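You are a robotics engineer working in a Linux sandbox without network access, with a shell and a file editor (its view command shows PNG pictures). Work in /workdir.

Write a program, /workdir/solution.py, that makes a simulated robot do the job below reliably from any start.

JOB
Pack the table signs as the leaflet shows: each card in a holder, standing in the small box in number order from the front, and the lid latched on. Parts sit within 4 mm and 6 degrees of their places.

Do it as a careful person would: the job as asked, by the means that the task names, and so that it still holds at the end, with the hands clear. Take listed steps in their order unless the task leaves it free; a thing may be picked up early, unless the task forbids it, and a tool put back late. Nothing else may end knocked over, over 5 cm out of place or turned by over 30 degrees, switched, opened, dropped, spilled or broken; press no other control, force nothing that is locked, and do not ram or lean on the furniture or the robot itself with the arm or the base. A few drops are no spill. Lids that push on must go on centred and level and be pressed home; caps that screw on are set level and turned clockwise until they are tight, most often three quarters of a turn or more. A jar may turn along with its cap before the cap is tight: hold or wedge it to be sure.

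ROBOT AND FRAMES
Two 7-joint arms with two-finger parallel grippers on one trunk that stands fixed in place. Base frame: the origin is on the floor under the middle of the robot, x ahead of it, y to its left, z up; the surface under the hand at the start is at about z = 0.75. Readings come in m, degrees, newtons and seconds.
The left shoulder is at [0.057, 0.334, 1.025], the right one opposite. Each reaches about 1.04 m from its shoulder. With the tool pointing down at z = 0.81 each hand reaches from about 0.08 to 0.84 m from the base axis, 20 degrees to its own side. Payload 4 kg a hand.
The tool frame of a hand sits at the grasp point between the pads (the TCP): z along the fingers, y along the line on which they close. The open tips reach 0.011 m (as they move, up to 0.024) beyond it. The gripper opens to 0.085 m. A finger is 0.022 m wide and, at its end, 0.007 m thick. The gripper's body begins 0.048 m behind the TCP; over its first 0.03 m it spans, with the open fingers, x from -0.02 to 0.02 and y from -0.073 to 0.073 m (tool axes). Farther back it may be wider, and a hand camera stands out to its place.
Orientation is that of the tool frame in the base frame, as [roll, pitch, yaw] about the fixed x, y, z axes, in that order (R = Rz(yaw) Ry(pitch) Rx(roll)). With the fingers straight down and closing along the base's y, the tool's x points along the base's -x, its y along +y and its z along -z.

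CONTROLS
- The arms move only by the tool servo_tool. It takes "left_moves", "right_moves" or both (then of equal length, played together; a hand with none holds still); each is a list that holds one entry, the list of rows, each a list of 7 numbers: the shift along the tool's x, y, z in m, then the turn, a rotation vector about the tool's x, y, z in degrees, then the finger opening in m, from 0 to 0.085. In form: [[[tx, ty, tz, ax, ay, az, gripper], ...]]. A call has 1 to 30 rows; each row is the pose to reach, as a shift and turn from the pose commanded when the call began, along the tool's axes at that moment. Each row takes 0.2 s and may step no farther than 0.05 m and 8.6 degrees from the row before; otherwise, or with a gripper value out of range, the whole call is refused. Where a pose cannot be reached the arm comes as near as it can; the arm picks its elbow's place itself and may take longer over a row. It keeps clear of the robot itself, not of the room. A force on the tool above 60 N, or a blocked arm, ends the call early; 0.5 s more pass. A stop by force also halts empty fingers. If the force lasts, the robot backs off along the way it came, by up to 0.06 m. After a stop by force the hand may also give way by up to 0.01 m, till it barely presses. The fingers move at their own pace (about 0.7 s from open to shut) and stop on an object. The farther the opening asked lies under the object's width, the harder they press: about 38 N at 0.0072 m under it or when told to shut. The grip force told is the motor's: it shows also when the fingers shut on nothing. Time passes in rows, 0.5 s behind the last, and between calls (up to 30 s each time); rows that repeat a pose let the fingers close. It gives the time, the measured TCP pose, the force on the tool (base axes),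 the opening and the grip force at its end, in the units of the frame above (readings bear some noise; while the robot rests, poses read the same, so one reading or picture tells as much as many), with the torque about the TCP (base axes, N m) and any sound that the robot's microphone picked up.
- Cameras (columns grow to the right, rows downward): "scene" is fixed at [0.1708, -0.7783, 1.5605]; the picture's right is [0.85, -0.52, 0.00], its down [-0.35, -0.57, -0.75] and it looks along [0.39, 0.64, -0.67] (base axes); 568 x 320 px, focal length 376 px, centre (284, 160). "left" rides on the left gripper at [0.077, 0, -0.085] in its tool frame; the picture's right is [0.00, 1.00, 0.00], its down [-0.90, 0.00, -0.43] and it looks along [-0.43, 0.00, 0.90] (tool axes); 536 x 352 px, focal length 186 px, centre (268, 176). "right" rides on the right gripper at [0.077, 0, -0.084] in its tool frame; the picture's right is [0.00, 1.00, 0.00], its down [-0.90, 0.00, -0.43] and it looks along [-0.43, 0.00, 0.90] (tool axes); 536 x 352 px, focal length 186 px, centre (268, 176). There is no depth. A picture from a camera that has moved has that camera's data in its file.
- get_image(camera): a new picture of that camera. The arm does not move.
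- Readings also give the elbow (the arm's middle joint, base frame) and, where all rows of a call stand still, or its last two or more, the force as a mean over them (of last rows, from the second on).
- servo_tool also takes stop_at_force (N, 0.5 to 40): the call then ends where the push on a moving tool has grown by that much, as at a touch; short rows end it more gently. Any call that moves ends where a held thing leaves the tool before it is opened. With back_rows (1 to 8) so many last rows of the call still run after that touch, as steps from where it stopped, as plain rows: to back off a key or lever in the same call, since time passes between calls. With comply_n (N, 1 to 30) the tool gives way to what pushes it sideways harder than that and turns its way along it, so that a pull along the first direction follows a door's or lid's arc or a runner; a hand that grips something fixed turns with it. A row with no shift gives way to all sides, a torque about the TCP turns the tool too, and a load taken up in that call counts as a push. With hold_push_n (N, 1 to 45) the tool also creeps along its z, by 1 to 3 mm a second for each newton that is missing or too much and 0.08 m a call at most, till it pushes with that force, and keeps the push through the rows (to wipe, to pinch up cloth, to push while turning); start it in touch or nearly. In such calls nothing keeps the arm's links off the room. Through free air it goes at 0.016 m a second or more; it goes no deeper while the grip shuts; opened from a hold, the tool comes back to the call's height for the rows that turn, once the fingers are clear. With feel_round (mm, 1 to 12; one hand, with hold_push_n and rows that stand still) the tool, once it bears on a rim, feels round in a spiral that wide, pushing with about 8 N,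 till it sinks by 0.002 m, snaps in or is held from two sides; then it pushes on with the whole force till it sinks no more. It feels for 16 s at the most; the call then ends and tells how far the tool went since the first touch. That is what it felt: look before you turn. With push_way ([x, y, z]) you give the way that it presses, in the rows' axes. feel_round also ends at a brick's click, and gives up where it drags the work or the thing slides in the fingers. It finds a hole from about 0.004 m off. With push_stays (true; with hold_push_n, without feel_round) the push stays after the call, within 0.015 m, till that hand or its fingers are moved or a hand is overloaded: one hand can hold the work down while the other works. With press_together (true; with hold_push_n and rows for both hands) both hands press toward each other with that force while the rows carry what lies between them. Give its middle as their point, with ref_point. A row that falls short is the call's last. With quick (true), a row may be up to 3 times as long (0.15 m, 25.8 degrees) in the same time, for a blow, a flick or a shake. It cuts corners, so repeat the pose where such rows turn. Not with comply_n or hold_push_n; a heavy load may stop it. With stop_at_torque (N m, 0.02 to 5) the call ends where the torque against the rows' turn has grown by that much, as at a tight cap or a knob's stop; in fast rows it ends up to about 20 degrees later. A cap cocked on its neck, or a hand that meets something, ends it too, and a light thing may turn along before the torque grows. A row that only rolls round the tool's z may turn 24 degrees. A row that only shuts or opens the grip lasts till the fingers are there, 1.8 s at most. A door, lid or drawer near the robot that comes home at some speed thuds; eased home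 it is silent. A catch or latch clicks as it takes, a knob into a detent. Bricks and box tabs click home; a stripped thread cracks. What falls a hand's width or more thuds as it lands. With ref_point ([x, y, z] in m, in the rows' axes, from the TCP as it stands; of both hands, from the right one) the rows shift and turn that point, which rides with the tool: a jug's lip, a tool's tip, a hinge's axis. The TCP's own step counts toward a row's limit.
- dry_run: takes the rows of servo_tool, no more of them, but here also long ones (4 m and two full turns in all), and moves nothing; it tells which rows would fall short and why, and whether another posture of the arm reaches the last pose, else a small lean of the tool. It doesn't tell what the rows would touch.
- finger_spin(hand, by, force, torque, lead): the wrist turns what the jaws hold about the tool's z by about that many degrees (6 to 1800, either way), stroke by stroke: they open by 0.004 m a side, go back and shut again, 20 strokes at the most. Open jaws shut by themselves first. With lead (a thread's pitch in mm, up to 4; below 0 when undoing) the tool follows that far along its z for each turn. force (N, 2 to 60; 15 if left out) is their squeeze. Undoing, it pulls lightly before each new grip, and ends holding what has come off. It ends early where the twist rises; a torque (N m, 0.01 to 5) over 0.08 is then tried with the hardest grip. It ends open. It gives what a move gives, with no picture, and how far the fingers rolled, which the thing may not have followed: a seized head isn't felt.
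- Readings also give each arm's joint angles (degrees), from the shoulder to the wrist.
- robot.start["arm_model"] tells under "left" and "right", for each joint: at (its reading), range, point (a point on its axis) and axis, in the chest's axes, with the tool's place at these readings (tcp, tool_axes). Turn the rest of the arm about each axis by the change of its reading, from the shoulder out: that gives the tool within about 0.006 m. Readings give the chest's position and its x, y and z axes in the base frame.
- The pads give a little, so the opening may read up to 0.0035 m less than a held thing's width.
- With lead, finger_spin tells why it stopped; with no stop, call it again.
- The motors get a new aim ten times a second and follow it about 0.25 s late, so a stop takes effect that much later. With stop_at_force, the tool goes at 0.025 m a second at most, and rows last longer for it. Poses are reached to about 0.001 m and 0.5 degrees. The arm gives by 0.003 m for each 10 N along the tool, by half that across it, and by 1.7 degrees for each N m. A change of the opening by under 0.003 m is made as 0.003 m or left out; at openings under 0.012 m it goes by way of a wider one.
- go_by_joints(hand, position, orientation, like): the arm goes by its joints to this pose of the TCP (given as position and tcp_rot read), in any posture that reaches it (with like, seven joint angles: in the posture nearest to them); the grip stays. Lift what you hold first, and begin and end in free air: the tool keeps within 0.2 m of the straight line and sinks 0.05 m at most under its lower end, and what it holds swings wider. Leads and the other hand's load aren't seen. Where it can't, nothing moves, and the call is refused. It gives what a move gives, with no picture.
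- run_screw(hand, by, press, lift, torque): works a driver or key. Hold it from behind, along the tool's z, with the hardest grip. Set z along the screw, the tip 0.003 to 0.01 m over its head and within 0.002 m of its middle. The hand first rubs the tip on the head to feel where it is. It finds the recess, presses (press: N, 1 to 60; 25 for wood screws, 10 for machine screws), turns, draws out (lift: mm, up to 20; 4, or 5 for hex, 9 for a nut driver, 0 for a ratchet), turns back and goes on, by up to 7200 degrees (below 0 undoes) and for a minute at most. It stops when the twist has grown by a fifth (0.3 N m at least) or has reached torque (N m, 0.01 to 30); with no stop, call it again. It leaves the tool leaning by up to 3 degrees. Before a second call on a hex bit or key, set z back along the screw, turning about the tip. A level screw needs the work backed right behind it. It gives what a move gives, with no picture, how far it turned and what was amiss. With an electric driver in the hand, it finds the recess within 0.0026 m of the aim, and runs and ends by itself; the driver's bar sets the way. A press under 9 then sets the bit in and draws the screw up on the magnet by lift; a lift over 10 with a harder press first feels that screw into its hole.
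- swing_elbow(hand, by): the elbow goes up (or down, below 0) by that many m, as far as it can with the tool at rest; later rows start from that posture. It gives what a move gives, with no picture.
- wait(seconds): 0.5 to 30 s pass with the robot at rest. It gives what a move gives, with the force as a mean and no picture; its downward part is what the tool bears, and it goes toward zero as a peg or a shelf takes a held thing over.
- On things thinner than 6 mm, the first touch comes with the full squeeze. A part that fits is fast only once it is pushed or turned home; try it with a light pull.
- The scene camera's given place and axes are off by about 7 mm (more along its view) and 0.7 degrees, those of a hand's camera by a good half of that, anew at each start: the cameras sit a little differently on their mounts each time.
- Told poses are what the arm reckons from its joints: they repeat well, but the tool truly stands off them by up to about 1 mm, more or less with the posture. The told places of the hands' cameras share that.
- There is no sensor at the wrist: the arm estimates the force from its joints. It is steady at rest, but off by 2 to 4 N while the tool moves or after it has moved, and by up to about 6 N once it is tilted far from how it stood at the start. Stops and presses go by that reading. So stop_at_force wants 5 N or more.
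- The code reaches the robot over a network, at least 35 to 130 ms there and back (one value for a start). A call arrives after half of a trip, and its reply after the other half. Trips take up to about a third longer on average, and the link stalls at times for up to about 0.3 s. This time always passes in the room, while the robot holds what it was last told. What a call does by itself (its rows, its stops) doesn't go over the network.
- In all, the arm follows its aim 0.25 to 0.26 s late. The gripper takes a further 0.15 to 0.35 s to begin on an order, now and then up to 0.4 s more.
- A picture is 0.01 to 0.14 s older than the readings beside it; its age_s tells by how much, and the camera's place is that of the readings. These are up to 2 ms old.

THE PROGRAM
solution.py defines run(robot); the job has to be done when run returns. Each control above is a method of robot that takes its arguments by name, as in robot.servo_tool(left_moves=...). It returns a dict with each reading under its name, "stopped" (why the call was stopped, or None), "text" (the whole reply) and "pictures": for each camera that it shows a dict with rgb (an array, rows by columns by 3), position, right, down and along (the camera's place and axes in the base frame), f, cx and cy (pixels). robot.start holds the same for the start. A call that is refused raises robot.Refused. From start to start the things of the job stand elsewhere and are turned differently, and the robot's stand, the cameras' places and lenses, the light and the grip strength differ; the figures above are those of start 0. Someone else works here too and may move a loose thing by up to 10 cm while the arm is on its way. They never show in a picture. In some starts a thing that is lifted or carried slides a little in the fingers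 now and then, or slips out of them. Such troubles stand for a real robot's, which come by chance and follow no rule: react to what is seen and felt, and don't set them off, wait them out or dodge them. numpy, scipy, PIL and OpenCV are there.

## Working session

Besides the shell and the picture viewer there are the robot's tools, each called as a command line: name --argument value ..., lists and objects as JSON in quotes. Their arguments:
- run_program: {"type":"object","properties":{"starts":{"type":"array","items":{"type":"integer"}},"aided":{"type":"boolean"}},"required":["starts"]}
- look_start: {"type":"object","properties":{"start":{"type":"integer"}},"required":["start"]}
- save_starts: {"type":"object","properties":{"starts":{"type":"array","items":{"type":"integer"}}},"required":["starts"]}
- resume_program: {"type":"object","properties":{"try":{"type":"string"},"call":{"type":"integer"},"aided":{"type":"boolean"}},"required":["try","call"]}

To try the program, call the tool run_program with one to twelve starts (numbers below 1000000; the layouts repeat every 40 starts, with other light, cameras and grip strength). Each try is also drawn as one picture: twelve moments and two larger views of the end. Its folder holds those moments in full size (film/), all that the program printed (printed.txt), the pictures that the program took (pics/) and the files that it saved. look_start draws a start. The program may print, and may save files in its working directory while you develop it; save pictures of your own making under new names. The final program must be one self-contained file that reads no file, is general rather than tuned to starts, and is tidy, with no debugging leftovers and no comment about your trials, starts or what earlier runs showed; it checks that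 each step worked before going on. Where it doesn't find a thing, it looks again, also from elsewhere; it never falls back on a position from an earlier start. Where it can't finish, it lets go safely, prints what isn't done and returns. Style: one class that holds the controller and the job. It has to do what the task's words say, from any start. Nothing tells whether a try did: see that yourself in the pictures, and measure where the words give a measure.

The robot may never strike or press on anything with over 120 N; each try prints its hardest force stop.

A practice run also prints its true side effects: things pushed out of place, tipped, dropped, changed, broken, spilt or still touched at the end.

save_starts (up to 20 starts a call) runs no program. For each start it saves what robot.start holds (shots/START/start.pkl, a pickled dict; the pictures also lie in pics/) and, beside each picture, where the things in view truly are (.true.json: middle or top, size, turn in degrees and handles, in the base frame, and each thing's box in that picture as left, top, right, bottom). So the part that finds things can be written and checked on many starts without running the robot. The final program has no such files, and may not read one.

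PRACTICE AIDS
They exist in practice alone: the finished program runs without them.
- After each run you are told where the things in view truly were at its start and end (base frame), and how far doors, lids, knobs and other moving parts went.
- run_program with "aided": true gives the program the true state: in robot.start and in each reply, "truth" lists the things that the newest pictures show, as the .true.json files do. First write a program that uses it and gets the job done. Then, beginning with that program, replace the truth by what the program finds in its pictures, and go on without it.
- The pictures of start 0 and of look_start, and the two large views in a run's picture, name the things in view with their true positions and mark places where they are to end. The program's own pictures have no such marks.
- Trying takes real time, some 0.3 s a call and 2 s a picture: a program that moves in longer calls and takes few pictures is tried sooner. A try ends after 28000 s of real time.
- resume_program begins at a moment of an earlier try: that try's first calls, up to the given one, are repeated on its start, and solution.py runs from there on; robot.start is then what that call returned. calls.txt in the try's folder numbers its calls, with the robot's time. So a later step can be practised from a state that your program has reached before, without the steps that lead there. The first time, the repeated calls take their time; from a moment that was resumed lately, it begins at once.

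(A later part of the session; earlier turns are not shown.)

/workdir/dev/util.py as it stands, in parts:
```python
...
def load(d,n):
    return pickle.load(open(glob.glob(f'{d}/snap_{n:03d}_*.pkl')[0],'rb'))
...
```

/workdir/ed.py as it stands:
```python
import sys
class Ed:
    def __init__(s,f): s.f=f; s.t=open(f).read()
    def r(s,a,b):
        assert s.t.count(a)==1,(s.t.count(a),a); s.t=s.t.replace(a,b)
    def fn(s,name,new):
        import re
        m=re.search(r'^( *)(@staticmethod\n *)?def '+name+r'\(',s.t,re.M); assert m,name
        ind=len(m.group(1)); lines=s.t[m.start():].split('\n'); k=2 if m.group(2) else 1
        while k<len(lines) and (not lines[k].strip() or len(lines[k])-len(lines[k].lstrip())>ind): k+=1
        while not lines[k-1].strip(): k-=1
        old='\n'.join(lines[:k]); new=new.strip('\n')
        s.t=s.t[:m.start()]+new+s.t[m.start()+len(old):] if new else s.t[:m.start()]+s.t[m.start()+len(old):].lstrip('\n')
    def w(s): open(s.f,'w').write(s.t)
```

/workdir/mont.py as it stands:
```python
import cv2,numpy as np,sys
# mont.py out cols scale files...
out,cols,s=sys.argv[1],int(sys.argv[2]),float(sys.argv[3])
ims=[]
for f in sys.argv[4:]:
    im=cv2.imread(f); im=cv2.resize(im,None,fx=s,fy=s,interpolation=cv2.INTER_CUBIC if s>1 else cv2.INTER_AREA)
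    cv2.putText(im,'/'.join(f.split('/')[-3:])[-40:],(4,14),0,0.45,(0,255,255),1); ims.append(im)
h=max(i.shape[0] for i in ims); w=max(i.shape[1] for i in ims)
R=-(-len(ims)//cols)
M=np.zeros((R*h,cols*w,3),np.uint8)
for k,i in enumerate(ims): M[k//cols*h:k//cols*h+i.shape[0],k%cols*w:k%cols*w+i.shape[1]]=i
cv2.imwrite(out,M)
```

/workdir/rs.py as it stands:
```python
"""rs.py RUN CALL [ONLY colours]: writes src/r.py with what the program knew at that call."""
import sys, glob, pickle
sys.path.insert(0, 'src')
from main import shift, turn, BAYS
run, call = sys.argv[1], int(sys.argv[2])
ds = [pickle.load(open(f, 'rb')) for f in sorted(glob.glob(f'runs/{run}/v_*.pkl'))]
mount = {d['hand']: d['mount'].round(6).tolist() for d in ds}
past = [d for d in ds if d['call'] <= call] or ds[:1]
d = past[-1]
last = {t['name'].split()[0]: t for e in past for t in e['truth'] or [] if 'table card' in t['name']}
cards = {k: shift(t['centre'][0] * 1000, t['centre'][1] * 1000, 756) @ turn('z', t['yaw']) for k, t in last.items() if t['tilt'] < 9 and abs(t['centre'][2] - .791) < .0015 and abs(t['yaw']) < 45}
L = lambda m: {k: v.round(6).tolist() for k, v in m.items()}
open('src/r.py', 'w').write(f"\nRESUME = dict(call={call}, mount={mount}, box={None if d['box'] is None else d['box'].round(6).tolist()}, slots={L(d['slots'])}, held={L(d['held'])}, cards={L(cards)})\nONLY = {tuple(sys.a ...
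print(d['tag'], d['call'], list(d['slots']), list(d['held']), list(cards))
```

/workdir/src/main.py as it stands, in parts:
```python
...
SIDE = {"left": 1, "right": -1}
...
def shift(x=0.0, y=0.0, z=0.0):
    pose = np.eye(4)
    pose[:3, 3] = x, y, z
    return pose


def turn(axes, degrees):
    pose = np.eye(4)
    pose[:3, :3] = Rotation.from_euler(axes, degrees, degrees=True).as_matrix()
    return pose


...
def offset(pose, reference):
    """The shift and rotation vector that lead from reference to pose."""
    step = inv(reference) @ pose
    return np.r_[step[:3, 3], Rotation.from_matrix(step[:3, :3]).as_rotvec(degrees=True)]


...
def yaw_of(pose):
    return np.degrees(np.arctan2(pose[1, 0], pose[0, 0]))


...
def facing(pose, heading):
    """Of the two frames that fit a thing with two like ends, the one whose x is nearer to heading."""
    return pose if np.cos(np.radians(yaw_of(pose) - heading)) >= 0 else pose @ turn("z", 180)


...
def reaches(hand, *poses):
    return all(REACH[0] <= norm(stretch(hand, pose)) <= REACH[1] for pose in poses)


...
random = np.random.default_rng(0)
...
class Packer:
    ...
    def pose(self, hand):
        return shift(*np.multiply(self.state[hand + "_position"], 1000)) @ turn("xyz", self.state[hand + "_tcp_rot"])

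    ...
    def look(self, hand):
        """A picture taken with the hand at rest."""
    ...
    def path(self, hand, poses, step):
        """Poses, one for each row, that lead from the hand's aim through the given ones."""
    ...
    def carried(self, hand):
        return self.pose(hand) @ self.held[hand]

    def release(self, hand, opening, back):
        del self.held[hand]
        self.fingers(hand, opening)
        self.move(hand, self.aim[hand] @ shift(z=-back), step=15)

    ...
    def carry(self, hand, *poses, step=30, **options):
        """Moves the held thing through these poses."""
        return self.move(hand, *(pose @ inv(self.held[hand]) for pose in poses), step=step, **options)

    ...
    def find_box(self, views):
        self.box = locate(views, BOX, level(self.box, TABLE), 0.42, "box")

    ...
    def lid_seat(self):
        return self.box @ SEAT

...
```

```bash
cd /workdir; cp src/main.py src/main_v3d.py; cat > /tmp/e1.py <<'EOF'
import sys; sys.path.insert(0,'/workdir')
from ed import Ed
e=Ed('/workdir/src/main.py')
e.fn('mouth','''    def mouth(self, hand, colour, grip, height):
        """A card with its foot this high over its holder's mouth; at the end of the reach it leans to the robot."""
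        mouth = facing(self.box @ self.slots[colour], yaw_of(self.box) - 90 * SIDE[hand]) @ shift(z=62)
        cards = [mouth @ turn("x", -lean) @ shift(z=height) for lean in np.linspace(0, 4 * (hand == "right"), 9)]
        return next((card for card in cards if reaches(hand, card @ grip)), cards[-1])
''')
e.r('''        return high and reaches(hand, *(shift(z=z) @ self.mouth(hand, colour) @ grip for z in (-35, 50)))''',
'''        return high and reaches(hand, *(self.mouth(hand, colour, grip, height) @ grip for height in (-35, 50)))''')
e.r('''        self.carry(hand, *(shift(*self.box[:2, 1] * y, 50) @ self.mouth(hand, colour) for y in (180, 0)))
        self.find_box([self.look(hand)])
        self.carry(hand, shift(z=44) @ self.mouth(hand, colour), shift(z=14) @ self.mouth(hand, colour), step=15)
        self.find_box([self.look(hand)])
        mouth = self.mouth(hand, colour)
        self.carry(hand, shift(z=10) @ mouth, shift(z=-36) @ mouth, step=4, stop_at_force=6)
        if offset(self.carried(hand), mouth)[2] < -25:
            self.release(hand, 14, 50)
        else:
            print(f"The {colour} card met the edge of its holder.")
            self.carry(hand, shift(z=50) @ mouth, step=15)
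''','''        over = partial(self.mouth, hand, colour, inv(self.held[hand]))
        self.carry(hand, shift(*self.box[:2, 1] * 180) @ over(50), over(50))
        self.find_box([self.look(hand)])
        self.carry(hand, over(44), over(14), step=15)
        self.find_box([self.look(hand)])
        self.carry(hand, over(10), over(-36), step=4, stop_at_force=6)
        if offset(self.carried(hand), over(0))[2] < -25:
            self.release(hand, 14, 50)
        else:
            print(f"The {colour} card met the edge of its holder.")
            self.carry(hand, over(50), step=15)
''')
e.r('from contextlib import suppress\n','from contextlib import suppress\nfrom functools import partial\n')
e.w()
EOF
python /tmp/e1.py; grep -n "self.mouth(" src/*.py | grep -v main_v; sed -n 600,700p src/main.py; cat src/x10.py; cat src/x19.py src/x20.py; cat mk.sh
```

```text
src/main.py:900:        return high and reaches(hand, *(self.mouth(hand, colour, grip, height) @ grip for height in (-35, 50)))

    def survey(self):
        """Looks over the whole table with both hands, from other places each time, and finds the things."""
        hands = sorted(SIDE, key=lambda hand: SIDE[hand] * self.aim[hand][1, 3])
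        views = []
        for (x, y, z, heading, lean), hand in product(next(self.viewpoints), hands):
            self.travel(hand, shift(x, y * SIDE[hand], z) @ tool(heading * SIDE[hand], lean))
            views.append(self.look(hand))
        box, quality = best(search(views, BOX, shift(620, -150, TABLE), (250, 280), 45))
        if quality < 0.35:
            box, quality = best(search(views, SHUT_BOX, shift(620, -150, TABLE), (250, 280), 45) + [(box, quality)])
        if quality > 0.3:
            self.box = box
        require(self.box is not None, "the box is not to be seen")
        self.edge, quality = refine(views, EDGE, shift(450, 0, TABLE), (170, 0, 0, 0, 0, 3), "bright", samples=4000)
        require(quality > 0.4, "the table's edge is not to be seen")
        for colour in BAYS:
            card, quality = best(search(views, CARD_TOP, shift(620, 260, TABLE + 6), (270, 220), 50, colour))
            if quality > 0.27:
                self.cards[colour] = card
        self.overview = views
        self.holders = []
        if self.missing():
            self.find_holders()

    def missing(self):
        """How many holders are not accounted for."""
        return max(0, len(BAYS) - len(self.slots) - len(self.held) - len(self.holders))

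    def unexplained(self, views):
        """The views without the edges of the box and of the holders that are known."""
        views = [without(view, np.r_[BOX, RIBS], [self.box]) for view in views]
        return [without(view, np.r_[HOLDER, HOLDER_SIDE], self.holders + self.seated()) for view in views]

    def add_holders(self, views, candidates):
        """Takes note of the best candidates (model, pose, least quality), one after the other."""
        def has_room(holder):
            gaps = [inv(other) @ holder @ (0, 0, 31, 1) for other in self.holders + self.seated()]
            return all(abs(x) > 130 or np.hypot(y, z - 31) > 22 for x, y, z, _ in gaps)

        while self.missing():
            rest = self.unexplained(views)
            margins = [(match(rest, model, pose) - least, pose) for model, pose, least in candidates if has_room(pose)]
            margin, holder = max(margins, key=first, default=(0, None))
            if margin <= 0:
                break
            self.holders.append(holder)

    def find_holders(self):
        """Finds the holders that stand on the table, then those in the bays, and last any that have fallen."""
        fits = search(self.overview, HOLDER_OUTLINE, shift(700, 50, TABLE), (350, 400), 90, count=24)
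        standing = [pose for pose, _ in fits if apart(pose, self.box) > 115]
        self.add_holders(self.overview, [(HOLDER_OUTLINE, pose, 0.42) for pose in standing])
        self.headroom = 45 * bool(self.missing())
        if self.missing() and not self.held:
            self.check_bays()
        if self.missing() and not self.held:
            views = self.overview + self.inspect("right")
            self.add_holders(views, [(HOLDER_OUTLINE, pose, 0.32) for pose in standing] + self.fallen_holders(views))
        self.headroom = 45 * bool(self.missing() or any(map(self.leans, self.holders)))

    def fallen_holders(self, views):
        views, side = self.unexplained(views), placed(HOLDER_SIDE, TOPPLED)
        leaning, lying = [], search(views, side, self.lane(), (250, 250), 180)
        for middle, span in ((self.box @ shift(z=14), (80, 60, 11)), (self.lane() @ shift(z=5), (130, 130, 6))):
            leaning += search_askew(views, HOLDER_OUTLINE, middle, span, (55, 70, 35), 90)
            lying += search_askew(views, side, middle, span, (45, 75, 180))
        return ([(HOLDER_OUTLINE, pose, 0.36) for pose, _ in leaning]
                + [(HOLDER_SIDE, pose @ TOPPLED, 0.46) for pose, _ in lying])

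    def leans(self, holder):
        """Whether a holder rests on something other than the table."""
        return (holder @ (0, 0, 31, 1))[2] > TABLE + 35 or apart(holder, self.box) < 115

    def find_box(self, views):
        self.box = locate(views, BOX, level(self.box, TABLE), 0.42, "box")

    def inspect(self, hand):
        """Two views into the box from above."""
        if (hand, self.headroom) not in self.inspection:
            self.park(OTHER[hand])
            rear, front = (self.box @ shift(x, y * SIDE[hand], 155 + self.headroom) @ tool(-90 * SIDE[hand], 22)
                           for x, y in ((35, 15), (-35, 35)))
            self.travel(hand, rear)
            views = [self.look(hand)]
            self.move(hand, front)
            views.append(self.look(hand))
            self.inspection[hand, self.headroom] = views
        return self.inspection[hand, self.headroom]

    def seated(self):
        return [self.box @ slot for slot in self.slots.values()]

    def obstacles(self):
        blocks = list(product(self.cards.values(), ((71, 3, 70), (72, 18, 16))))
        for side in (self.box, self.box @ turn("z", 180)):
            blocks += [(side @ shift(97, 0), (7, 98, 95)), (side @ shift(0, 91), (104, 7, 95)),
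                       (side @ shift(0, 115), (45, 17, 80))]
        for holder in self.holders + self.seated():
            blocks += [(holder @ shift(z=31), (74, 5, 31)), (holder @ shift(z=2), (74, 18, 3))]
        return blocks
class X(Dev):
    def closing(self): return []
    def filling(self): return [s for s in super().filling() if s[1] == self.card_seated and s[3] in ONLY]
class X(Dev):
    def tell(self):
        self.look("right")
        T = self.state["truth"]
        now = {t["name"][:9]: np.r_[np.multiply(t["centre"], 1000), t.get("yaw") or 0] for t in T if "lid w" in t["name"] or "table card" in t["name"] or "small clear" in t["name"]}
        old, self.was = getattr(self, "was", now), now
        box = now["small cle"] - old["small cle"]
        rel = max(np.abs(now[k] - old[k] - box)[:3].max() for k in now if k in old and k[:3] != "lid")
        self.truebox = facing(shift(*now["small cle"][:2], TABLE) @ turn("z", now["small cle"][3] + 90), 0)
        lid = inv(self.truebox) @ np.r_[now["lid with "][:3], 1]
        self.lidtext = f"({lid[0]:.0f},{lid[1]:.0f},{lid[2] - 100:.0f})"
        return f"<{box[0]:.0f},{box[1]:.0f},{box[2]:.0f};{rel:.0f}>" if np.abs(box[:3]).max() > 1.2 or rel > 1.2 else "."
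    def run(self):
        self.tell()
        for rep in range(10):
            self.carry("right", shift(z=35) @ self.lid_seat())
            h = self.set_down("right", self.lid_seat()); f = self.force("right")
            a = self.tell() + self.lidtext
            self.note(self.robot.wait(seconds=1)); b = self.tell()
            self.fingers("right", 40); c = self.tell() + self.lidtext
            self.fingers("right", 0); d = self.tell()
            print(f"{h:.1f} {f} down {a} wait {b} open {c} shut {d}")
            if "<" in a + b + c + d: self.box = self.truebox
    def run(self):
        self.tell(); out = []
        self.carry("right", shift(z=35) @ self.lid_seat())
        for d in OFFS:
            self.carry("right", shift(z=3) @ self.lid_seat(), step=10)
            self.carry("right", shift(z=3) @ self.lid_seat() @ shift(*d[:2]) @ turn("z", d[2]))
            h = self.set_down("right", self.lid_seat() @ shift(*d[:2]) @ turn("z", d[2]))
            a = self.tell() + self.lidtext
            self.fingers("right", 40); c = self.tell() + self.lidtext
            self.note(self.robot.wait(seconds=1)); b = self.tell()
            lid = [t for t in self.state["truth"] if "lid w" in t["name"]][0]
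            lid = facing(shift(lid["centre"][0] * 1000, lid["centre"][1] * 1000, self.lid_seat()[2, 3]) @ turn("z", lid["yaw"] + 90), 0) @ turn("z", yaw_of(SEAT))
            self.fingers("right", 0); e = self.tell()
            self.box = self.truebox
            self.held["right"] = inv(self.pose("right")) @ facing(lid, yaw_of(self.lid_seat()))
            print(d, f"{h:.0f} down {a} open {c} wait {b} shut {e}")
OFFS = [(0, -3, 0), (0, 3, 0), (3, 0, 0), (-3, 0, 0), (0, 0, 1.5), (0, 0, -1.5), (0, 0, 0)] * 2
cd /workdir; cat src/main.py src/dev.py $@ > solution.py; (cd /tmp; python -c "import sys; sys.path.insert(0,'/workdir'); import solution") && echo built; date
```

```bash
cd /workdir; python - <<'EOF'
import glob,pickle
for f in sorted(glob.glob('runs/090_start142/v_0[2-5]*.pkl')):
    d=pickle.load(open(f,'rb')); print(f[-28:],d['call'],list(d['held']),end=' | ')
EOF
```

```text
tart142/v_020_bay_filled.pkl 78 [] | tart142/v_021_bay_filled.pkl 80 [] | art142/v_022_lift_holder.pkl 82 [] | art142/v_023_lift_holder.pkl 85 [] | start142/v_024_enter_bay.pkl 92 ['right'] | tart142/v_025_bay_filled.pkl 99 [] | tart142/v_026_bay_filled.pkl 101 [] | start142/v_027_take_card.pkl 104 [] | start142/v_028_take_card.pkl 107 [] | rt142/v_029_measure_card.pkl 113 ['left'] | art142/v_030_insert_card.pkl 116 ['left'] | art142/v_031_insert_card.pkl 118 ['left'] | art142/v_032_card_seated.pkl 124 [] | art142/v_033_card_seated.pkl 126 [] | start142/v_034_take_card.pkl 128 [] | start142/v_035_take_card.pkl 131 [] | rt142/v_036_measure_card.pkl 137 ['left'] | rt142/v_037_measure_card.pkl 148 ['right'] | art142/v_038_insert_card.pkl 151 ['right'] | art142/v_039_insert_card.pkl 153 ['right'] | art142/v_040_card_seated.pkl 159 [] | art142/v_041_card_seated.pkl 161 [] | start142/v_042_take_card.pkl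 164 [] | start142/v_043_take_card.pkl 167 [] | rt142/v_044_measure_card.pkl 173 ['left'] | rt142/v_045_measure_card.pkl 184 ['right'] | art142/v_046_insert_card.pkl 187 ['right'] | art142/v_047_insert_card.pkl 189 ['right'] | art142/v_048_card_seated.pkl 195 [] | art142/v_049_card_seated.pkl 197 [] | start142/v_050_take_card.pkl 200 [] | start142/v_051_take_card.pkl 203 [] | rt142/v_052_measure_card.pkl 209 ['left'] | rt142/v_053_measure_card.pkl 220 ['right'] | rt142/v_054_measure_card.pkl 231 ['left'] | 90_start142/v_055_survey.pkl 241 ['right'] | 90_start142/v_056_survey.pkl 243 ['right'] | 90_start142/v_057_survey.pkl 245 ['right'] | 90_start142/v_058_survey.pkl 247 ['right'] | rt142/v_059_measure_card.pkl 250 ['right'] | 
```

```bash
cd /workdir; python rs.py 090_start142 197 blue; sh mk.sh src/r.py src/x10.py
```

```text
card_seated 197 ['blue', 'red', 'yellow', 'green'] [] ['blue']
built
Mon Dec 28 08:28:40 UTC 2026
```

resume_program --try "090_start142" --call 197 --aided true

```text
start 142: the program ran to its end; ended at 460 s after 60 calls; force stops 0; side effects: none; picture: runs/094_start142/film.png
truly, at the start (base frame, m): small clear box middle [0.699, -0.247, 0.797], turned -91.0 degrees; lid with the black handle middle [0.662, -0.536, 0.769], turned 20.0 degrees; acrylic sign holder middle [0.551, 0.027, 0.781], turned -98.0 degrees; red table card middle [0.727, 0.172, 0.791], turned -20.0 degrees; acrylic sign holder middle [0.651, -0.04, 0.781], turned 94.0 degrees; yellow table card middle [0.707, 0.116, 0.791], turned -20.0 degrees; acrylic sign holder middle [0.728, -0.038, 0.781], turned 90.0 degrees; green table card middle [0.737, 0.2, 0.791], turned -20.0 degrees; acrylic sign holder middle [0.884, -0.118,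 0.781], turned -95.0 degrees; blue table card middle [0.716, 0.14, 0.791], turned -20.0 degrees; brown kit box left side middle [0.567, 0.563, 0.751], turned to 0.0 degrees (shut 90.0, open 0.0); brown kit box left back ear middle [0.567, 0.686, 0.751], turned to 0.0 degrees (shut 90.0, open 0.0); right latch of the small box middle [0.696, -0.361, 0.81], turned to 158.0 degrees (shut 0.0, open 158.0); brown kit box left front ear middle [0.567, 0.441, 0.751], turned to -0.0 degrees (shut 90.0, open 0.0); left latch of the small box middle [0.702, -0.134, 0.81], turned to 158.0 degrees (shut 0.0, open 158.0); brown kit box middle [0.69, 0.563, 0.751], turned 0.0 degrees
truly, at the end (base frame, m): small clear box middle [0.699, -0.247, 0.797], turned -91.0 degrees; lid with the black handle middle [0.662, -0.536, 0.769], turned 20.0 degrees; acrylic sign holder middle [0.679, -0.246, 0.785], turned -92.0 degrees; red table card middle [0.637, -0.246, 0.793], turned -91.0 degrees; acrylic sign holder middle [0.761, -0.249, 0.785], turned 89.0 degrees; yellow table card middle [0.678, -0.246, 0.793], turned -92.0 degrees; acrylic sign holder middle [0.637, -0.246, 0.785], turned 89.0 degrees; green table card middle [0.72, -0.248, 0.793], turned -91.0 degrees; acrylic sign holder middle [0.72, -0.248, 0.785], turned -91.0 degrees; blue table card middle [0.761, -0.249, 0.793], turned -91.0 degrees; right latch of the small box middle [0.696, -0.361, 0.81], turned to 157.8 degrees (shut 0.0, open 158.0); brown kit box front wall middle [0.69, 0.44, 0.751], turned to -0.0 degrees (shut 90.0, open 0.0); marker pack middle [0.615, 0.285, 0.759], turned -3.0 degrees; brown kit box wall top middle [0.69, 0.41, 0.751], turned to -0.0 degrees (shut 90.0, open 0.0); brown kit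 box inner wall middle [0.69, 0.381, 0.751], turned to -0.0 degrees (shut 90.0, open 0.0)
truly, parts that move: brown kit box left side turns from 90 (shut) to 0 (open) degrees: 0 at the start, 0 to 0 on the way, 0 at the end; brown kit box left back ear turns from 90 (shut) to 0 (open) degrees: 0 at the start, 0 to 0 on the way, 0 at the end; right latch of the small box turns from 0 (shut) to 158 (open) degrees: 158 at the start, 157.8 to 158 on the way, 157.8 at the end; brown kit box left front ear turns from 90 (shut) to 0 (open) degrees: -0 at the start, -0 to -0 on the way, -0 at the end; left latch of the small box turns from 0 (shut) to 158 (open) degrees: 158 at the start, 157.8 to 158 on the way, 157.8 at the end; brown kit box front wall turns from 90 (shut) to 0 (open) degrees: -0 at the start, -0 to -0 on the way, -0 at the end; brown kit box wall top turns from 90 (shut) to 0 (open) degrees: -0 at the start, -0 to -0 on the way, -0 at the end; brown kit box inner wall turns from 90 (shut) to 0 (open) degrees: -0 at the start, -0 to -0 on the way, -0 at the end
  (call 207, picture 0)
The signs are packed and latched in.
t 459.6 calls 257 pictures 14
```

```bash
cd /workdir; python rs.py 090_start147 241; cat > src/x21.py <<'EOF'
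class X(Dev):
    def m(self):
        o = offset(self.carried("right"), self.lid_seat())
        return "(%5.1f %5.1f %5.2f z%4.1f)" % (o[0], o[1], o[5], o[2])
    def run(self):
        seat = self.lid_seat() @ shift(z=25)
        for rep in range(8):
            self.carry("right", seat @ shift(*random.uniform(-80, 80, 2), 60) @ turn("z", random.uniform(-20, 20)))
            self.carry("right", seat @ shift(z=45)); s = self.m()
            for z in (35, 18, 10, 4, 0):
                self.carry("right", seat @ shift(z=z), step=5, stop_at_force=6); s += self.m()
            print("A", s)
        for rep in range(8):
            self.carry("right", seat @ shift(*random.uniform(-80, 80, 2), 60) @ turn("z", random.uniform(-20, 20)))
            self.carry("right", seat @ shift(z=45)); s = self.m()
            for z in (35, 18, 10, 4, 0):
                self.aim["right"] = self.pose("right")
                self.carry("right", seat @ shift(z=z), step=5, stop_at_force=6); s += self.m()
            print("B", s)
EOF
sh mk.sh src/r.py src/x21.py
```

```text
put_lid_on 241 ['blue', 'red', 'yellow', 'green'] ['right'] []
built
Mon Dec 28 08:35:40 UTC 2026
```

resume_program --try "090_start147" --call 241 --aided true

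```text
start 147: the program ran to its end; ended at 533 s after 112 calls; force stops 0; side effects: sign lid is still touched; picture: runs/095_start147/film.png
truly, at the start (base frame, m): small clear box middle [0.583, -0.199, 0.797], turned -89.0 degrees; lid with the black handle middle [0.562, -0.475, 0.769], turned 72.0 degrees; acrylic sign holder middle [0.467, 0.013, 0.781], turned -97.0 degrees; red table card middle [0.717, 0.219, 0.791], turned 6.0 degrees; acrylic sign holder middle [0.543, 0.05, 0.781], turned -100.0 degrees; yellow table card middle [0.723, 0.16, 0.791], turned 6.0 degrees; acrylic sign holder middle [0.629, 0.044, 0.781], turned -89.0 degrees; green table card middle [0.713, 0.249, 0.791], turned 6.0 degrees; acrylic sign holder middle [0.723, 0.028, 0.781], turned -74.0 degrees; blue table card middle [0.721, 0.186, 0.791], turned 6.0 degrees; left latch of the small box middle [0.581, -0.085, 0.81], turned to 158.0 degrees (shut 0.0, open 158.0); right latch of the small box middle [0.585, -0.312, 0.81], turned to 158.0 degrees (shut 0.0, open 158.0); brown kit box left front ear middle [0.467, 0.491, 0.751], turned to -0.0 degrees (shut 90.0, open 0.0); brown kit box left side middle [0.467, 0.613, 0.751], turned to 0.0 degrees (shut 90.0, open 0.0); brown kit box left back ear middle [0.467, 0.736, 0.751], turned to 0.0 degrees (shut 90.0, open 0.0); brown kit box front wall middle [0.59, 0.49, 0.751], turned to -0.0 degrees (shut 90.0, open 0.0)
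truly, at the end (base frame, m): small clear box middle [0.583, -0.199, 0.797], turned -89.0 degrees; lid with the black handle middle [0.582, -0.199, 0.862], turned 91.0 degrees; acrylic sign holder middle [0.562, -0.199, 0.785], turned -89.0 degrees; red table card middle [0.521, -0.199, 0.793], turned -89.0 degrees; acrylic sign holder middle [0.644, -0.198, 0.785], turned -89.0 degrees; yellow table card middle [0.562, -0.199, 0.793], turned -89.0 degrees; acrylic sign holder middle [0.521, -0.2, 0.785], turned -89.0 degrees; green table card middle [0.603, -0.199, 0.793], turned -89.0 degrees; acrylic sign holder middle [0.603, -0.199, 0.785], turned -89.0 degrees; blue table card middle [0.644, -0.197, 0.793], turned -89.0 degrees; left latch of the small box middle [0.581, -0.077, 0.831], turned to 66.0 degrees (shut 0.0, open 158.0); right latch of the small box middle [0.584, -0.32, 0.831], turned to 65.8 degrees (shut 0.0, open 158.0); brown kit box left front ear middle [0.467, 0.491, 0.751], turned to -0.0 degrees (shut 90.0, open 0.0); brown kit box left side middle [0.467, 0.613, 0.751], turned to 0.0 degrees (shut 90.0, open 0.0); table sign leaflet middle [0.798, -0.408, 0.895], turned -88.0 degrees; brown kit box front wall middle [0.59, 0.49, 0.751], turned to -0.0 degrees (shut 90.0, open 0.0)
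truly, parts that move: left latch of the small box turns from 0 (shut) to 158 (open) degrees: 158 at the start, 66 to 158 on the way, 66 at the end; right latch of the small box turns from 0 (shut) to 158 (open) degrees: 158 at the start, 65.8 to 158 on the way, 65.8 at the end; brown kit box left front ear turns from 90 (shut) to 0 (open) degrees: -0 at the start, -0 to -0 on the way, -0 at the end; brown kit box left side turns from 90 (shut) to 0 (open) degrees: 0 at the start, 0 to 0 on the way, 0 at the end; brown kit box left back ear turns from 90 (shut) to 0 (open) degrees: 0 at the start, 0 to 0 on the way, 0 at the end; brown kit box front wall turns from 90 (shut) to 0 (open) degrees: -0 at the start, -0 to -0 on the way, -0 at the end; brown kit box wall top turns from 90 (shut) to 0 (open) degrees: -0 at the start, -0 to -0 on the way, -0 at the end
A ( -1.0  -0.4 -0.23 z70.7)(  0.1   0.0  0.17 z59.6)(  0.2   0.1  0.17 z42.9)(  0.3   0.1  0.17 z35.0)( -0.0  -0.5  0.17 z29.8)(  0.3   0.3 -0.33 z24.7)
A (  0.3  -0.4 -0.03 z69.2)(  0.0   0.4 -0.03 z59.7)(  0.3  -0.2 -0.03 z42.8)( -0.2   0.6 -0.03 z34.6)(  0.1  -0.2 -0.03 z29.3)(  0.2  -0.1 -0.03 z25.2)
A ( -0.4  -0.5 -0.03 z70.1)( -0.1  -0.3 -0.03 z59.8)(  0.1  -0.1 -0.03 z43.3)(  0.2   0.1 -0.03 z35.2)(  0.2  -0.1 -0.03 z29.3)(  0.5   0.0 -0.03 z25.0)
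A ( -0.4   0.3 -0.13 z70.0)( -0.1   0.3 -0.13 z60.0)(  0.5  -0.2 -0.13 z43.3)(  0.3  -0.2 -0.13 z34.8)( -0.5  -0.2  0.17 z29.1)( -0.0   0.1  0.17 z25.3)
A ( -0.4  -0.1 -0.23 z69.8)( -0.3   0.4 -0.13 z59.7)(  0.0  -0.4 -0.23 z43.2)(  0.1  -0.1  0.37 z34.8)(  0.1  -0.4  0.27 z29.4)(  0.4   0.1 -0.13 z25.6)
A ( -0.1  -0.3  0.37 z69.7)( -0.4   0.6 -0.13 z59.8)(  0.3  -0.1 -0.13 z42.9)(  0.4   0.7 -0.13 z35.1)( -0.3  -0.7 -0.13 z29.2)( -0.1   0.4 -0.13 z24.3)
A (  0.4  -0.2  0.17 z70.3)(  0.3   0.2  0.07 z59.7)(  0.1  -0.5 -0.03 z42.7)( -0.2  -0.1 -0.03 z35.1)( -0.3  -0.2 -0.03 z28.6)(  0.8  -0.1 -0.03 z25.4)
A ( -0.2  -0.4  0.17 z69.6)( -0.1   0.4  0.27 z60.2)(  0.4   0.1  0.27 z43.3)(  0.1   0.3 -0.23 z34.6)(  0.1  -0.3 -0.23 z29.0)(  0.1  -0.3 -0.23 z25.3)
B ( -0.4   0.6  0.17 z69.8)(  0.1  -0.4 -0.23 z59.2)( -0.1  -0.6  0.27 z44.3)(  0.2   0.5 -0.23 z34.5)(  1.1   0.1  0.07 z29.5)( -1.0  -0.5  0.07 z24.3)
B (  0.6   0.0  0.07 z69.4)( -0.3   0.2  0.07 z60.2)( -0.3  -0.0  0.07 z43.2)( -0.0   0.8 -0.43 z34.5)( -0.2  -0.8  0.07 z29.0)(  0.3   1.0  0.07 z24.9)
B ( -0.6  -0.2  0.07 z70.1)(  0.8  -0.6  0.07 z61.0)(  0.1   0.7  0.07 z42.5)( -0.1   0.2  0.07 z35.1)(  0.8  -0.5 -0.43 z28.5)( -0.7   0.1  0.07 z25.7)
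B ( -0.1   0.0  0.07 z69.5)( -0.3   0.4 -0.03 z60.5)( -0.1  -0.5 -0.03 z43.1)(  0.1   0.3 -0.03 z34.7)( -0.1  -0.1 -0.03 z29.0)( -0.1   0.1 -0.03 z25.3)
B (  0.1  -0.4 -0.03 z69.9)( -0.1   0.5  0.07 z60.2)(  0.3  -0.2  0.07 z43.1)( -0.3  -0.3  0.07 z35.1)(  0.2  -0.2  0.07 z29.1)(  0.2   0.4  0.07 z24.7)
B ( -0.0  -0.1 -0.03 z69.6)(  0.1   0.1 -0.13 z60.2)(  0.1  -0.0 -0.03 z43.4)(  0.1  -0.5 -0.13 z35.2)(  0.2   0.4  0.37 z29.0)( -0.3   0.4 -0.13 z24.5)
B ( -0.0  -0.3 -0.43 z70.2)(  0.3   0.3  0.17 z59.6)( -0.1   0.2  0.07 z43.1)(  0.1  -0.3  0.17 z34.8)( -0.3   0.2  0.17 z28.6)( -0.0  -0.6 -0.23 z25.6)
B ( -0.4   0.0 -0.13 z70.6)(  0.2   0.0 -0.03 z59.3)(  0.1  -0.6 -0.03 z42.8)( -0.3   0.2 -0.03 z34.9)(  0.1  -0.1 -0.03 z29.5)( -0.1   0.1 -0.03 z24.4)
t 532.7 calls 353 pictures 0
```

```bash
cd /workdir/p; cat l3.py; cat l1.py
```

```text
from h import *
import re
rows=[]
for d in sorted(sum((glob.glob(f'/workdir/runs/{r}*') for r in sys.argv[1:]),[])):
    if d.endswith(('090_start147','090_start148')): continue
    fs=sorted(glob.glob(d+'/v_*.pkl')); put=[i for i,f in enumerate(fs) if 'put_lid_on' in f]
    if not put: continue
    put=put[-1]
    L=open(d+'/log.txt').read().split('\n'); k=[i for i,l in enumerate(L) if 'put_lid_on    LID' in l][-1]
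    sd=[*map(float,re.search(r'\[(.*?)\]',[l for l in L[k:] if 'set down' in l][0]).group(1).split())]
    D=pickle.load(open(fs[put+1],'rb')); T=D['truth']; used=D['box']
    b=[t for t in T if 'small clear' in t['name']][0]; l=[t for t in T if 'lid w' in t['name']][0]
    B=facing(shift(*np.multiply(b['centre'],1000))@turn('z',b['yaw']+90),0)
    o=(inv(B)@np.r_[np.multiply(l['centre'],1000),1])[:2]
    told=used@SEAT@nudges([sd])[0]@inv(SEAT)
    right=[V(f) for f in [f for f in fs[:put] if 'lid_seated' in f][-2:]]
    left=[v for v in (V(f) for f in [f for f in fs[:put] if 'latch_raised' in f][-8:]) if v.d['hand']=='left'][-2:]
    lid=[V(fs[put])]
    row=[]
    for views in (lid,right,right+lid,right+left,right+left+lid):
        e=refine(views,BOX,level(used,TABLE),(3,3,4,0,0,1.5))[0]
        p=offset(told,e); row+=[*(o-p[:2]),offset(e,used)[5]]
    rows.append(row)
R=np.array(rows); np.set_printoptions(precision=2)
for k,n in enumerate('lid right right+lid right+left all'.split()): print(f'{n:11s}',R[:,3*k:3*k+3].mean(0),R[:,3*k:3*k+3].std(0))
from h import *
import re
rows=[]
for d in sorted(sum((glob.glob(f'/workdir/runs/{r}*') for r in sys.argv[1:]),[])):
    L=open(d+'/log.txt').read().split('\n')
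    ks=[i for i,l in enumerate(L) if 'put_lid_on    LID' in l]
    if not ks: continue
    k=ks[-1]
    def err(l): m=re.search(r'err \[(.*?)\] yaw (\S+)',l); return [*map(float,m.group(1).split()),float(m.group(2))]
    def step(l): return [*map(float,re.search(r'step \[(.*?)\]',l).group(1).split())]
    take=[l for l in L[:k] if 'take_lid      LID' in l][-1]
    sd=[*map(float,re.search(r'\[(.*?)\]',[l for l in L[k:] if 'set down' in l][0]).group(1).split())]
    fs=sorted(glob.glob(d+'/v_*.pkl')); put=[i for i,f in enumerate(fs) if 'put_lid_on' in f][-1]
    T=pickle.load(open(fs[put+1],'rb'))['truth']
    b=[t for t in T if 'small clear' in t['name']][0]; l=[t for t in T if 'lid w' in t['name']][0]
    B=facing(shift(*np.multiply(b['centre'],1000))@turn('z',b['yaw']+90),0)
    o=(inv(B)@np.r_[np.multiply(l['centre'],1000),1])[:2]
    eb,el,et,st=err(L[k-1]),err(L[k]),err(take),step(L[k])
    # everything in the box's axes
    rows.append([eb[0],eb[1],eb[3], -el[1],el[0],el[3], -st[1],st[0],st[5], -sd[1],sd[0],sd[5], *o,(l['yaw']-b['yaw']+90)%180-90])
R=np.array(rows); print(len(R),'  box err x y yaw | lid fit err | lid fit step | arm miss | true final')
np.set_printoptions(precision=2)
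print('mean',R.mean(0)); print('sd  ',R.std(0))
C=np.corrcoef(R.T); print('corr final x',C[12]); print('corr final y',C[13])
```

```bash
cd /workdir; ls runs/090_start147/v_0[5-9]* | grep png | tr '\n' ' '; python mont.py v/m.png 2 1.4 $(ls runs/090_start147/v_*lid_seated.png | sed -n '3,4p') $(ls runs/090_start146/v_*lid_seated.png | sed -n '3,4p')
```

```text
runs/090_start147/v_050_measure_card.png runs/090_start147/v_051_insert_card.png runs/090_start147/v_052_insert_card.png runs/090_start147/v_053_card_seated.png runs/090_start147/v_054_card_seated.png runs/090_start147/v_055_see_latch.png runs/090_start147/v_056_latch_raised.png runs/090_start147/v_057_latch_raised.png runs/090_start147/v_058_see_latch.png runs/090_start147/v_059_latch_raised.png runs/090_start147/v_060_latch_raised.png runs/090_start147/v_061_see_latch.png runs/090_start147/v_062_latch_raised.png runs/090_start147/v_063_latch_raised.png runs/090_start147/v_064_see_latch.png runs/090_start147/v_065_lid_seated.png runs/090_start147/v_066_lid_seated.png runs/090_start147/v_067_take_lid.png runs/090_start147/v_068_put_lid_on.png runs/090_start147/v_069_lid_seated.png runs/090_start147/v_070_lid_seated.png runs/090_start147/v_071_see_latch.png runs/090_start147/v_072_see_latch.png runs/090_start147/v_073_lid_seated.png runs/090_start147/v_074_lid_seated.png runs/090_start147/v_075_see_latch.png runs/090_start147/v_076_see_latch.png 
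```

View /workdir/v/m.png

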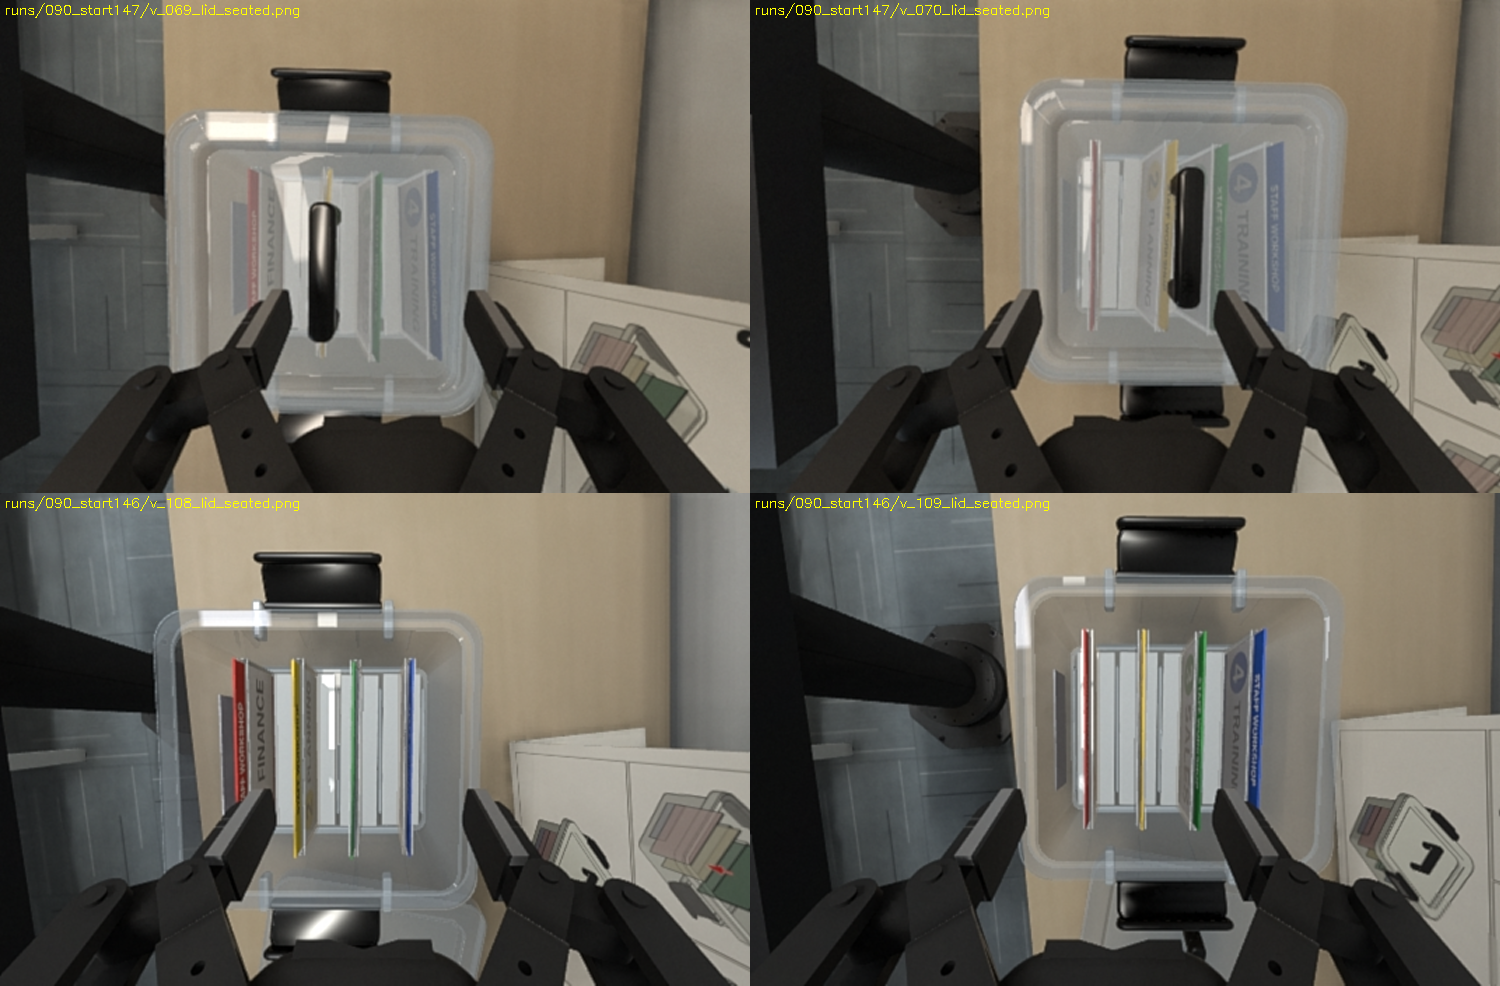

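```bash
cd /workdir; sed -n 250,400p src/main.py
```

```text
def view_of(rgb, camera, clear):
    return SimpleNamespace(rgb=rgb.astype(np.float32), camera=camera, clear=clear, slopes={})


def shade(view, kind):
    """The picture as one channel in which pale plastic, anything bright or one card's colour is light."""
    light = np.log(view.rgb + 15)
    if kind == "pale":
        return light[..., 2]
    if kind == "bright":
        return light.max(2)
    lit = light[light[..., 1] > np.median(light[..., 1])]
    r, g, b = (light - np.median(lit - lit[:, 1:2], axis=0)).transpose(2, 0, 1)
    excess = {"red": r - np.maximum(g, b), "yellow": np.minimum(r, g) - b,
              "green": 2 * (g - np.maximum(r, b)), "blue": 1.5 * (b - np.maximum(r, g))}[kind]
    return 0.25 * np.maximum(excess, 0)


def without(view, model, poses):
    """The view with the edges of things that are known already masked out."""
    clear = view.clear.copy()
    for pose in poses:
        point, along, _ = placed(model, inv(view.camera) @ pose)[..., :3].transpose(1, 0, 2)
        ends = point[:, None] + (along / norm(along, axis=1, keepdims=True))[:, None] * ((-6,), (6,))
        pixels = CENTRE + FOCAL * ends[..., :2] / np.maximum(ends[..., 2:], 1)
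        cv2.polylines(clear, np.rint(pixels).astype(np.int32), False, 0, 3)
    return view_of(view.rgb, view.camera, clear)


def slopes(view, kind, blur):
    """The gradient over its local strength, and as a third channel where it counts."""
    if (kind, blur) not in view.slopes:
        gy, gx = np.gradient(cv2.GaussianBlur(shade(view, kind), (0, 0), blur))
        strength = 1.5 * np.sqrt(cv2.GaussianBlur(gx * gx + gy * gy, (0, 0), 2 * blur + 1) + (0.012 / blur) ** 2)
        view.slopes[kind, blur] = np.dstack([gx / strength, gy / strength, np.ones_like(gx)]) * view.clear[..., None]
    return view.slopes[kind, blur]


def responses(view, model, poses, kind, blur):
    """For each pose and probe: how well the picture shows that edge, and how far it could."""
    relative = (inv(view.camera) @ poses)[:, :3].astype(np.float32).transpose(1, 0, 2)
    point, along, normal = (relative @ model[:, k].T for k in range(3))
    depth = np.maximum(point[2], 1)
    side = np.clip(10 * (point * normal).sum(0) / norm(point, axis=0), -1, 1)
    across = point[1] * along[2] - point[2] * along[1], point[2] * along[0] - point[0] * along[2]
    slope = cv2.remap(slopes(view, kind, blur), FOCAL * point[0] / depth + CENTRE[0],
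                      FOCAL * point[1] / depth + CENTRE[1], cv2.INTER_LINEAR)
    found = (slope[..., 0] * across[0] + slope[..., 1] * across[1]) * side / (np.hypot(*across) + 1e-6)
    return found, slope[..., 2] * np.abs(side)


def score(views, model, poses, kind, blur):
    parts = np.array_split(poses, len(poses) // 1000 + 1)
    return np.concatenate([sum(responses(view, model, part, kind, blur)[0].mean(1) for view in views)
                           for part in parts])


def match(views, model, pose, kind="pale"):
    """The quality of a fit, from 0 to about 1."""
    found, visible = np.sum([responses(view, model, pose[None], kind, 0.8) for view in views], axis=(0, 2, 3))
    return found / max(visible, 0.2 * len(model))


def first(entry):
    return entry[0]


def best(fits):
    return max(fits, key=lambda fit: fit[1])


def refine(views, model, pose, spread, kind="pale", samples=1500, rounds=12, prior=0.002):
    """The best fit within plus or minus spread (shifts and turns) of pose, and its quality."""
    steps = random.uniform(-1, 1, (samples, 6))
    steps[0] = 0
    for k in range(rounds):
        marks = score(views, model, pose @ nudges(steps * spread), kind, 1.6 if k < 2 else 0.8)
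        kept = steps[np.argsort(prior * (steps ** 2).sum(1) - marks)[:max(40 - 3 * k, 20)]]
        a, b, c = kept[random.integers(len(kept), size=(3, 250))]
        bred = a + (b - c) * random.random((250, 1)) + random.normal(size=a.shape) * 0.15 * 0.7 ** k
        steps = np.r_[kept, np.clip(bred, -1, 1)]
    pose = pose @ nudges(steps[:1] * spread)[0]
    return pose, match(views, model, pose, kind)


def sift(views, model, middle, steps, kind, count):
    """Of very many steps from middle, the few distinct poses that fit best."""
    mixed = random.permutation(model)
    for probes, keep in ((20, 25000), (60, 3000), (len(model), 3000)):
        parts = np.array_split(steps, len(steps) // 20000 + 1)
        marks = np.concatenate([score(views, mixed[:probes], middle @ nudges(part), kind, 1.6) for part in parts])
        steps = steps[np.argsort(-marks)[:keep]]
    poses = []
    while len(steps) and len(poses) < count:
        poses.append(middle @ nudges(steps[:1])[0])
        steps = steps[norm((steps - steps[0])[:, :3], axis=1) > 20]
    return poses


def search(views, model, middle, span, turns, kind="pale", count=3):
    """Fits from all over a level rectangle (half sizes span), turned by up to turns degrees."""
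    grid = np.meshgrid(np.arange(-span[0], span[0], 6), np.arange(-span[1], span[1], 6), np.arange(-turns, turns, 5))
    x, y, yaw = (axis.ravel() for axis in grid)
    poses = sift(views, model, middle, np.c_[x, y, np.zeros((len(x), 3)), yaw], kind, count)
    return [refine(views, model, pose, (9, 9, 0, 0, 0, 6), kind, samples=500) for pose in poses]


def search_askew(views, model, middle, span, turns, heading=0, kind="pale"):
    """Fits of a thing that is turned about all three axes, with its middle and its lowest point within span."""
    points = model[:, 0, :3]
    corners = points[ConvexHull(points, qhull_options="QJ").vertices]
    steps = np.empty((1000000, 6), np.float32)
    for part in np.split(steps, 50):
        spread = random.uniform(-1, 1, part.shape) * np.r_[span, turns]
        rotation = Rotation.from_euler("xyz", spread[:, 3:] + (0, 0, heading), degrees=True)
        part[:, :2] = spread[:, :2] - rotation.apply(corners.mean(0))[:, :2]
        part[:, 2] = spread[:, 2] - (rotation.as_matrix()[:, 2] @ corners.T).min(1)
        part[:, 3:] = rotation.as_rotvec(degrees=True)
    poses = sift(views, model, middle, steps, kind, 6)
    poses = [refine(views, model, pose, (25, 7, 7, 12, 6, 6), kind)[0] for pose in poses]
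    return [refine(views, model, pose, (8, 4, 8, 6, 5, 3), kind, rounds=20) for pose in poses]


def locate(views, model, guess, least, name, kind="pale", fine=(3, 3, 4, 0, 0, 1.5)):
    """The pose of a thing that should stand about at guess."""
    rough, _ = refine(views, model, guess, (25, 25, 0, 0, 0, 8), kind, samples=4000)
    pose, quality = refine(views, model, rough, fine, kind)
    require(quality > least, f"the {name} is not where it was seen")
    return pose


def calibrate(rgb):
    """Where a hand's camera truly sits in the tool frame, from its picture of the open fingers."""
    nominal = shift(76.8, 0, -84.6) @ turn("xyz", (-25.5, 0, 90))
    views = [view_of(rgb, nominal, np.ones(rgb.shape[:2], np.float32))]
    rough, _ = refine(views, FINGERS, np.eye(4), (13, 13, 13, 0, 0, 0), samples=20000, rounds=4)
    fingers, _ = refine(views, FINGERS, rough, (2, 2, 2, 1.2, 1.2, 1.2), rounds=18, prior=0.01)
    return inv(fingers) @ nominal


def latch_angle(view, box, hand):
    """How far the black latch on that hand's side stands open, by its silhouette."""
    bright = view.rgb.max(2)
    dark = cv2.resize(np.clip(2.2 - 4 * bright / np.percentile(bright, 75), -1, 1), None, fx=3, fy=3)
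    hinge = box @ turn("z", 90 - 90 * SIDE[hand]) @ shift(0, 107.5, 74)

    def darkness(angle):
        return dark[outline(inv(hinge @ turn("x", -angle)) @ view.camera, LATCH_CORNERS, dark.shape, 3) > 0].sum()

    return max(range(-6, 168, 2), key=darkness)
```

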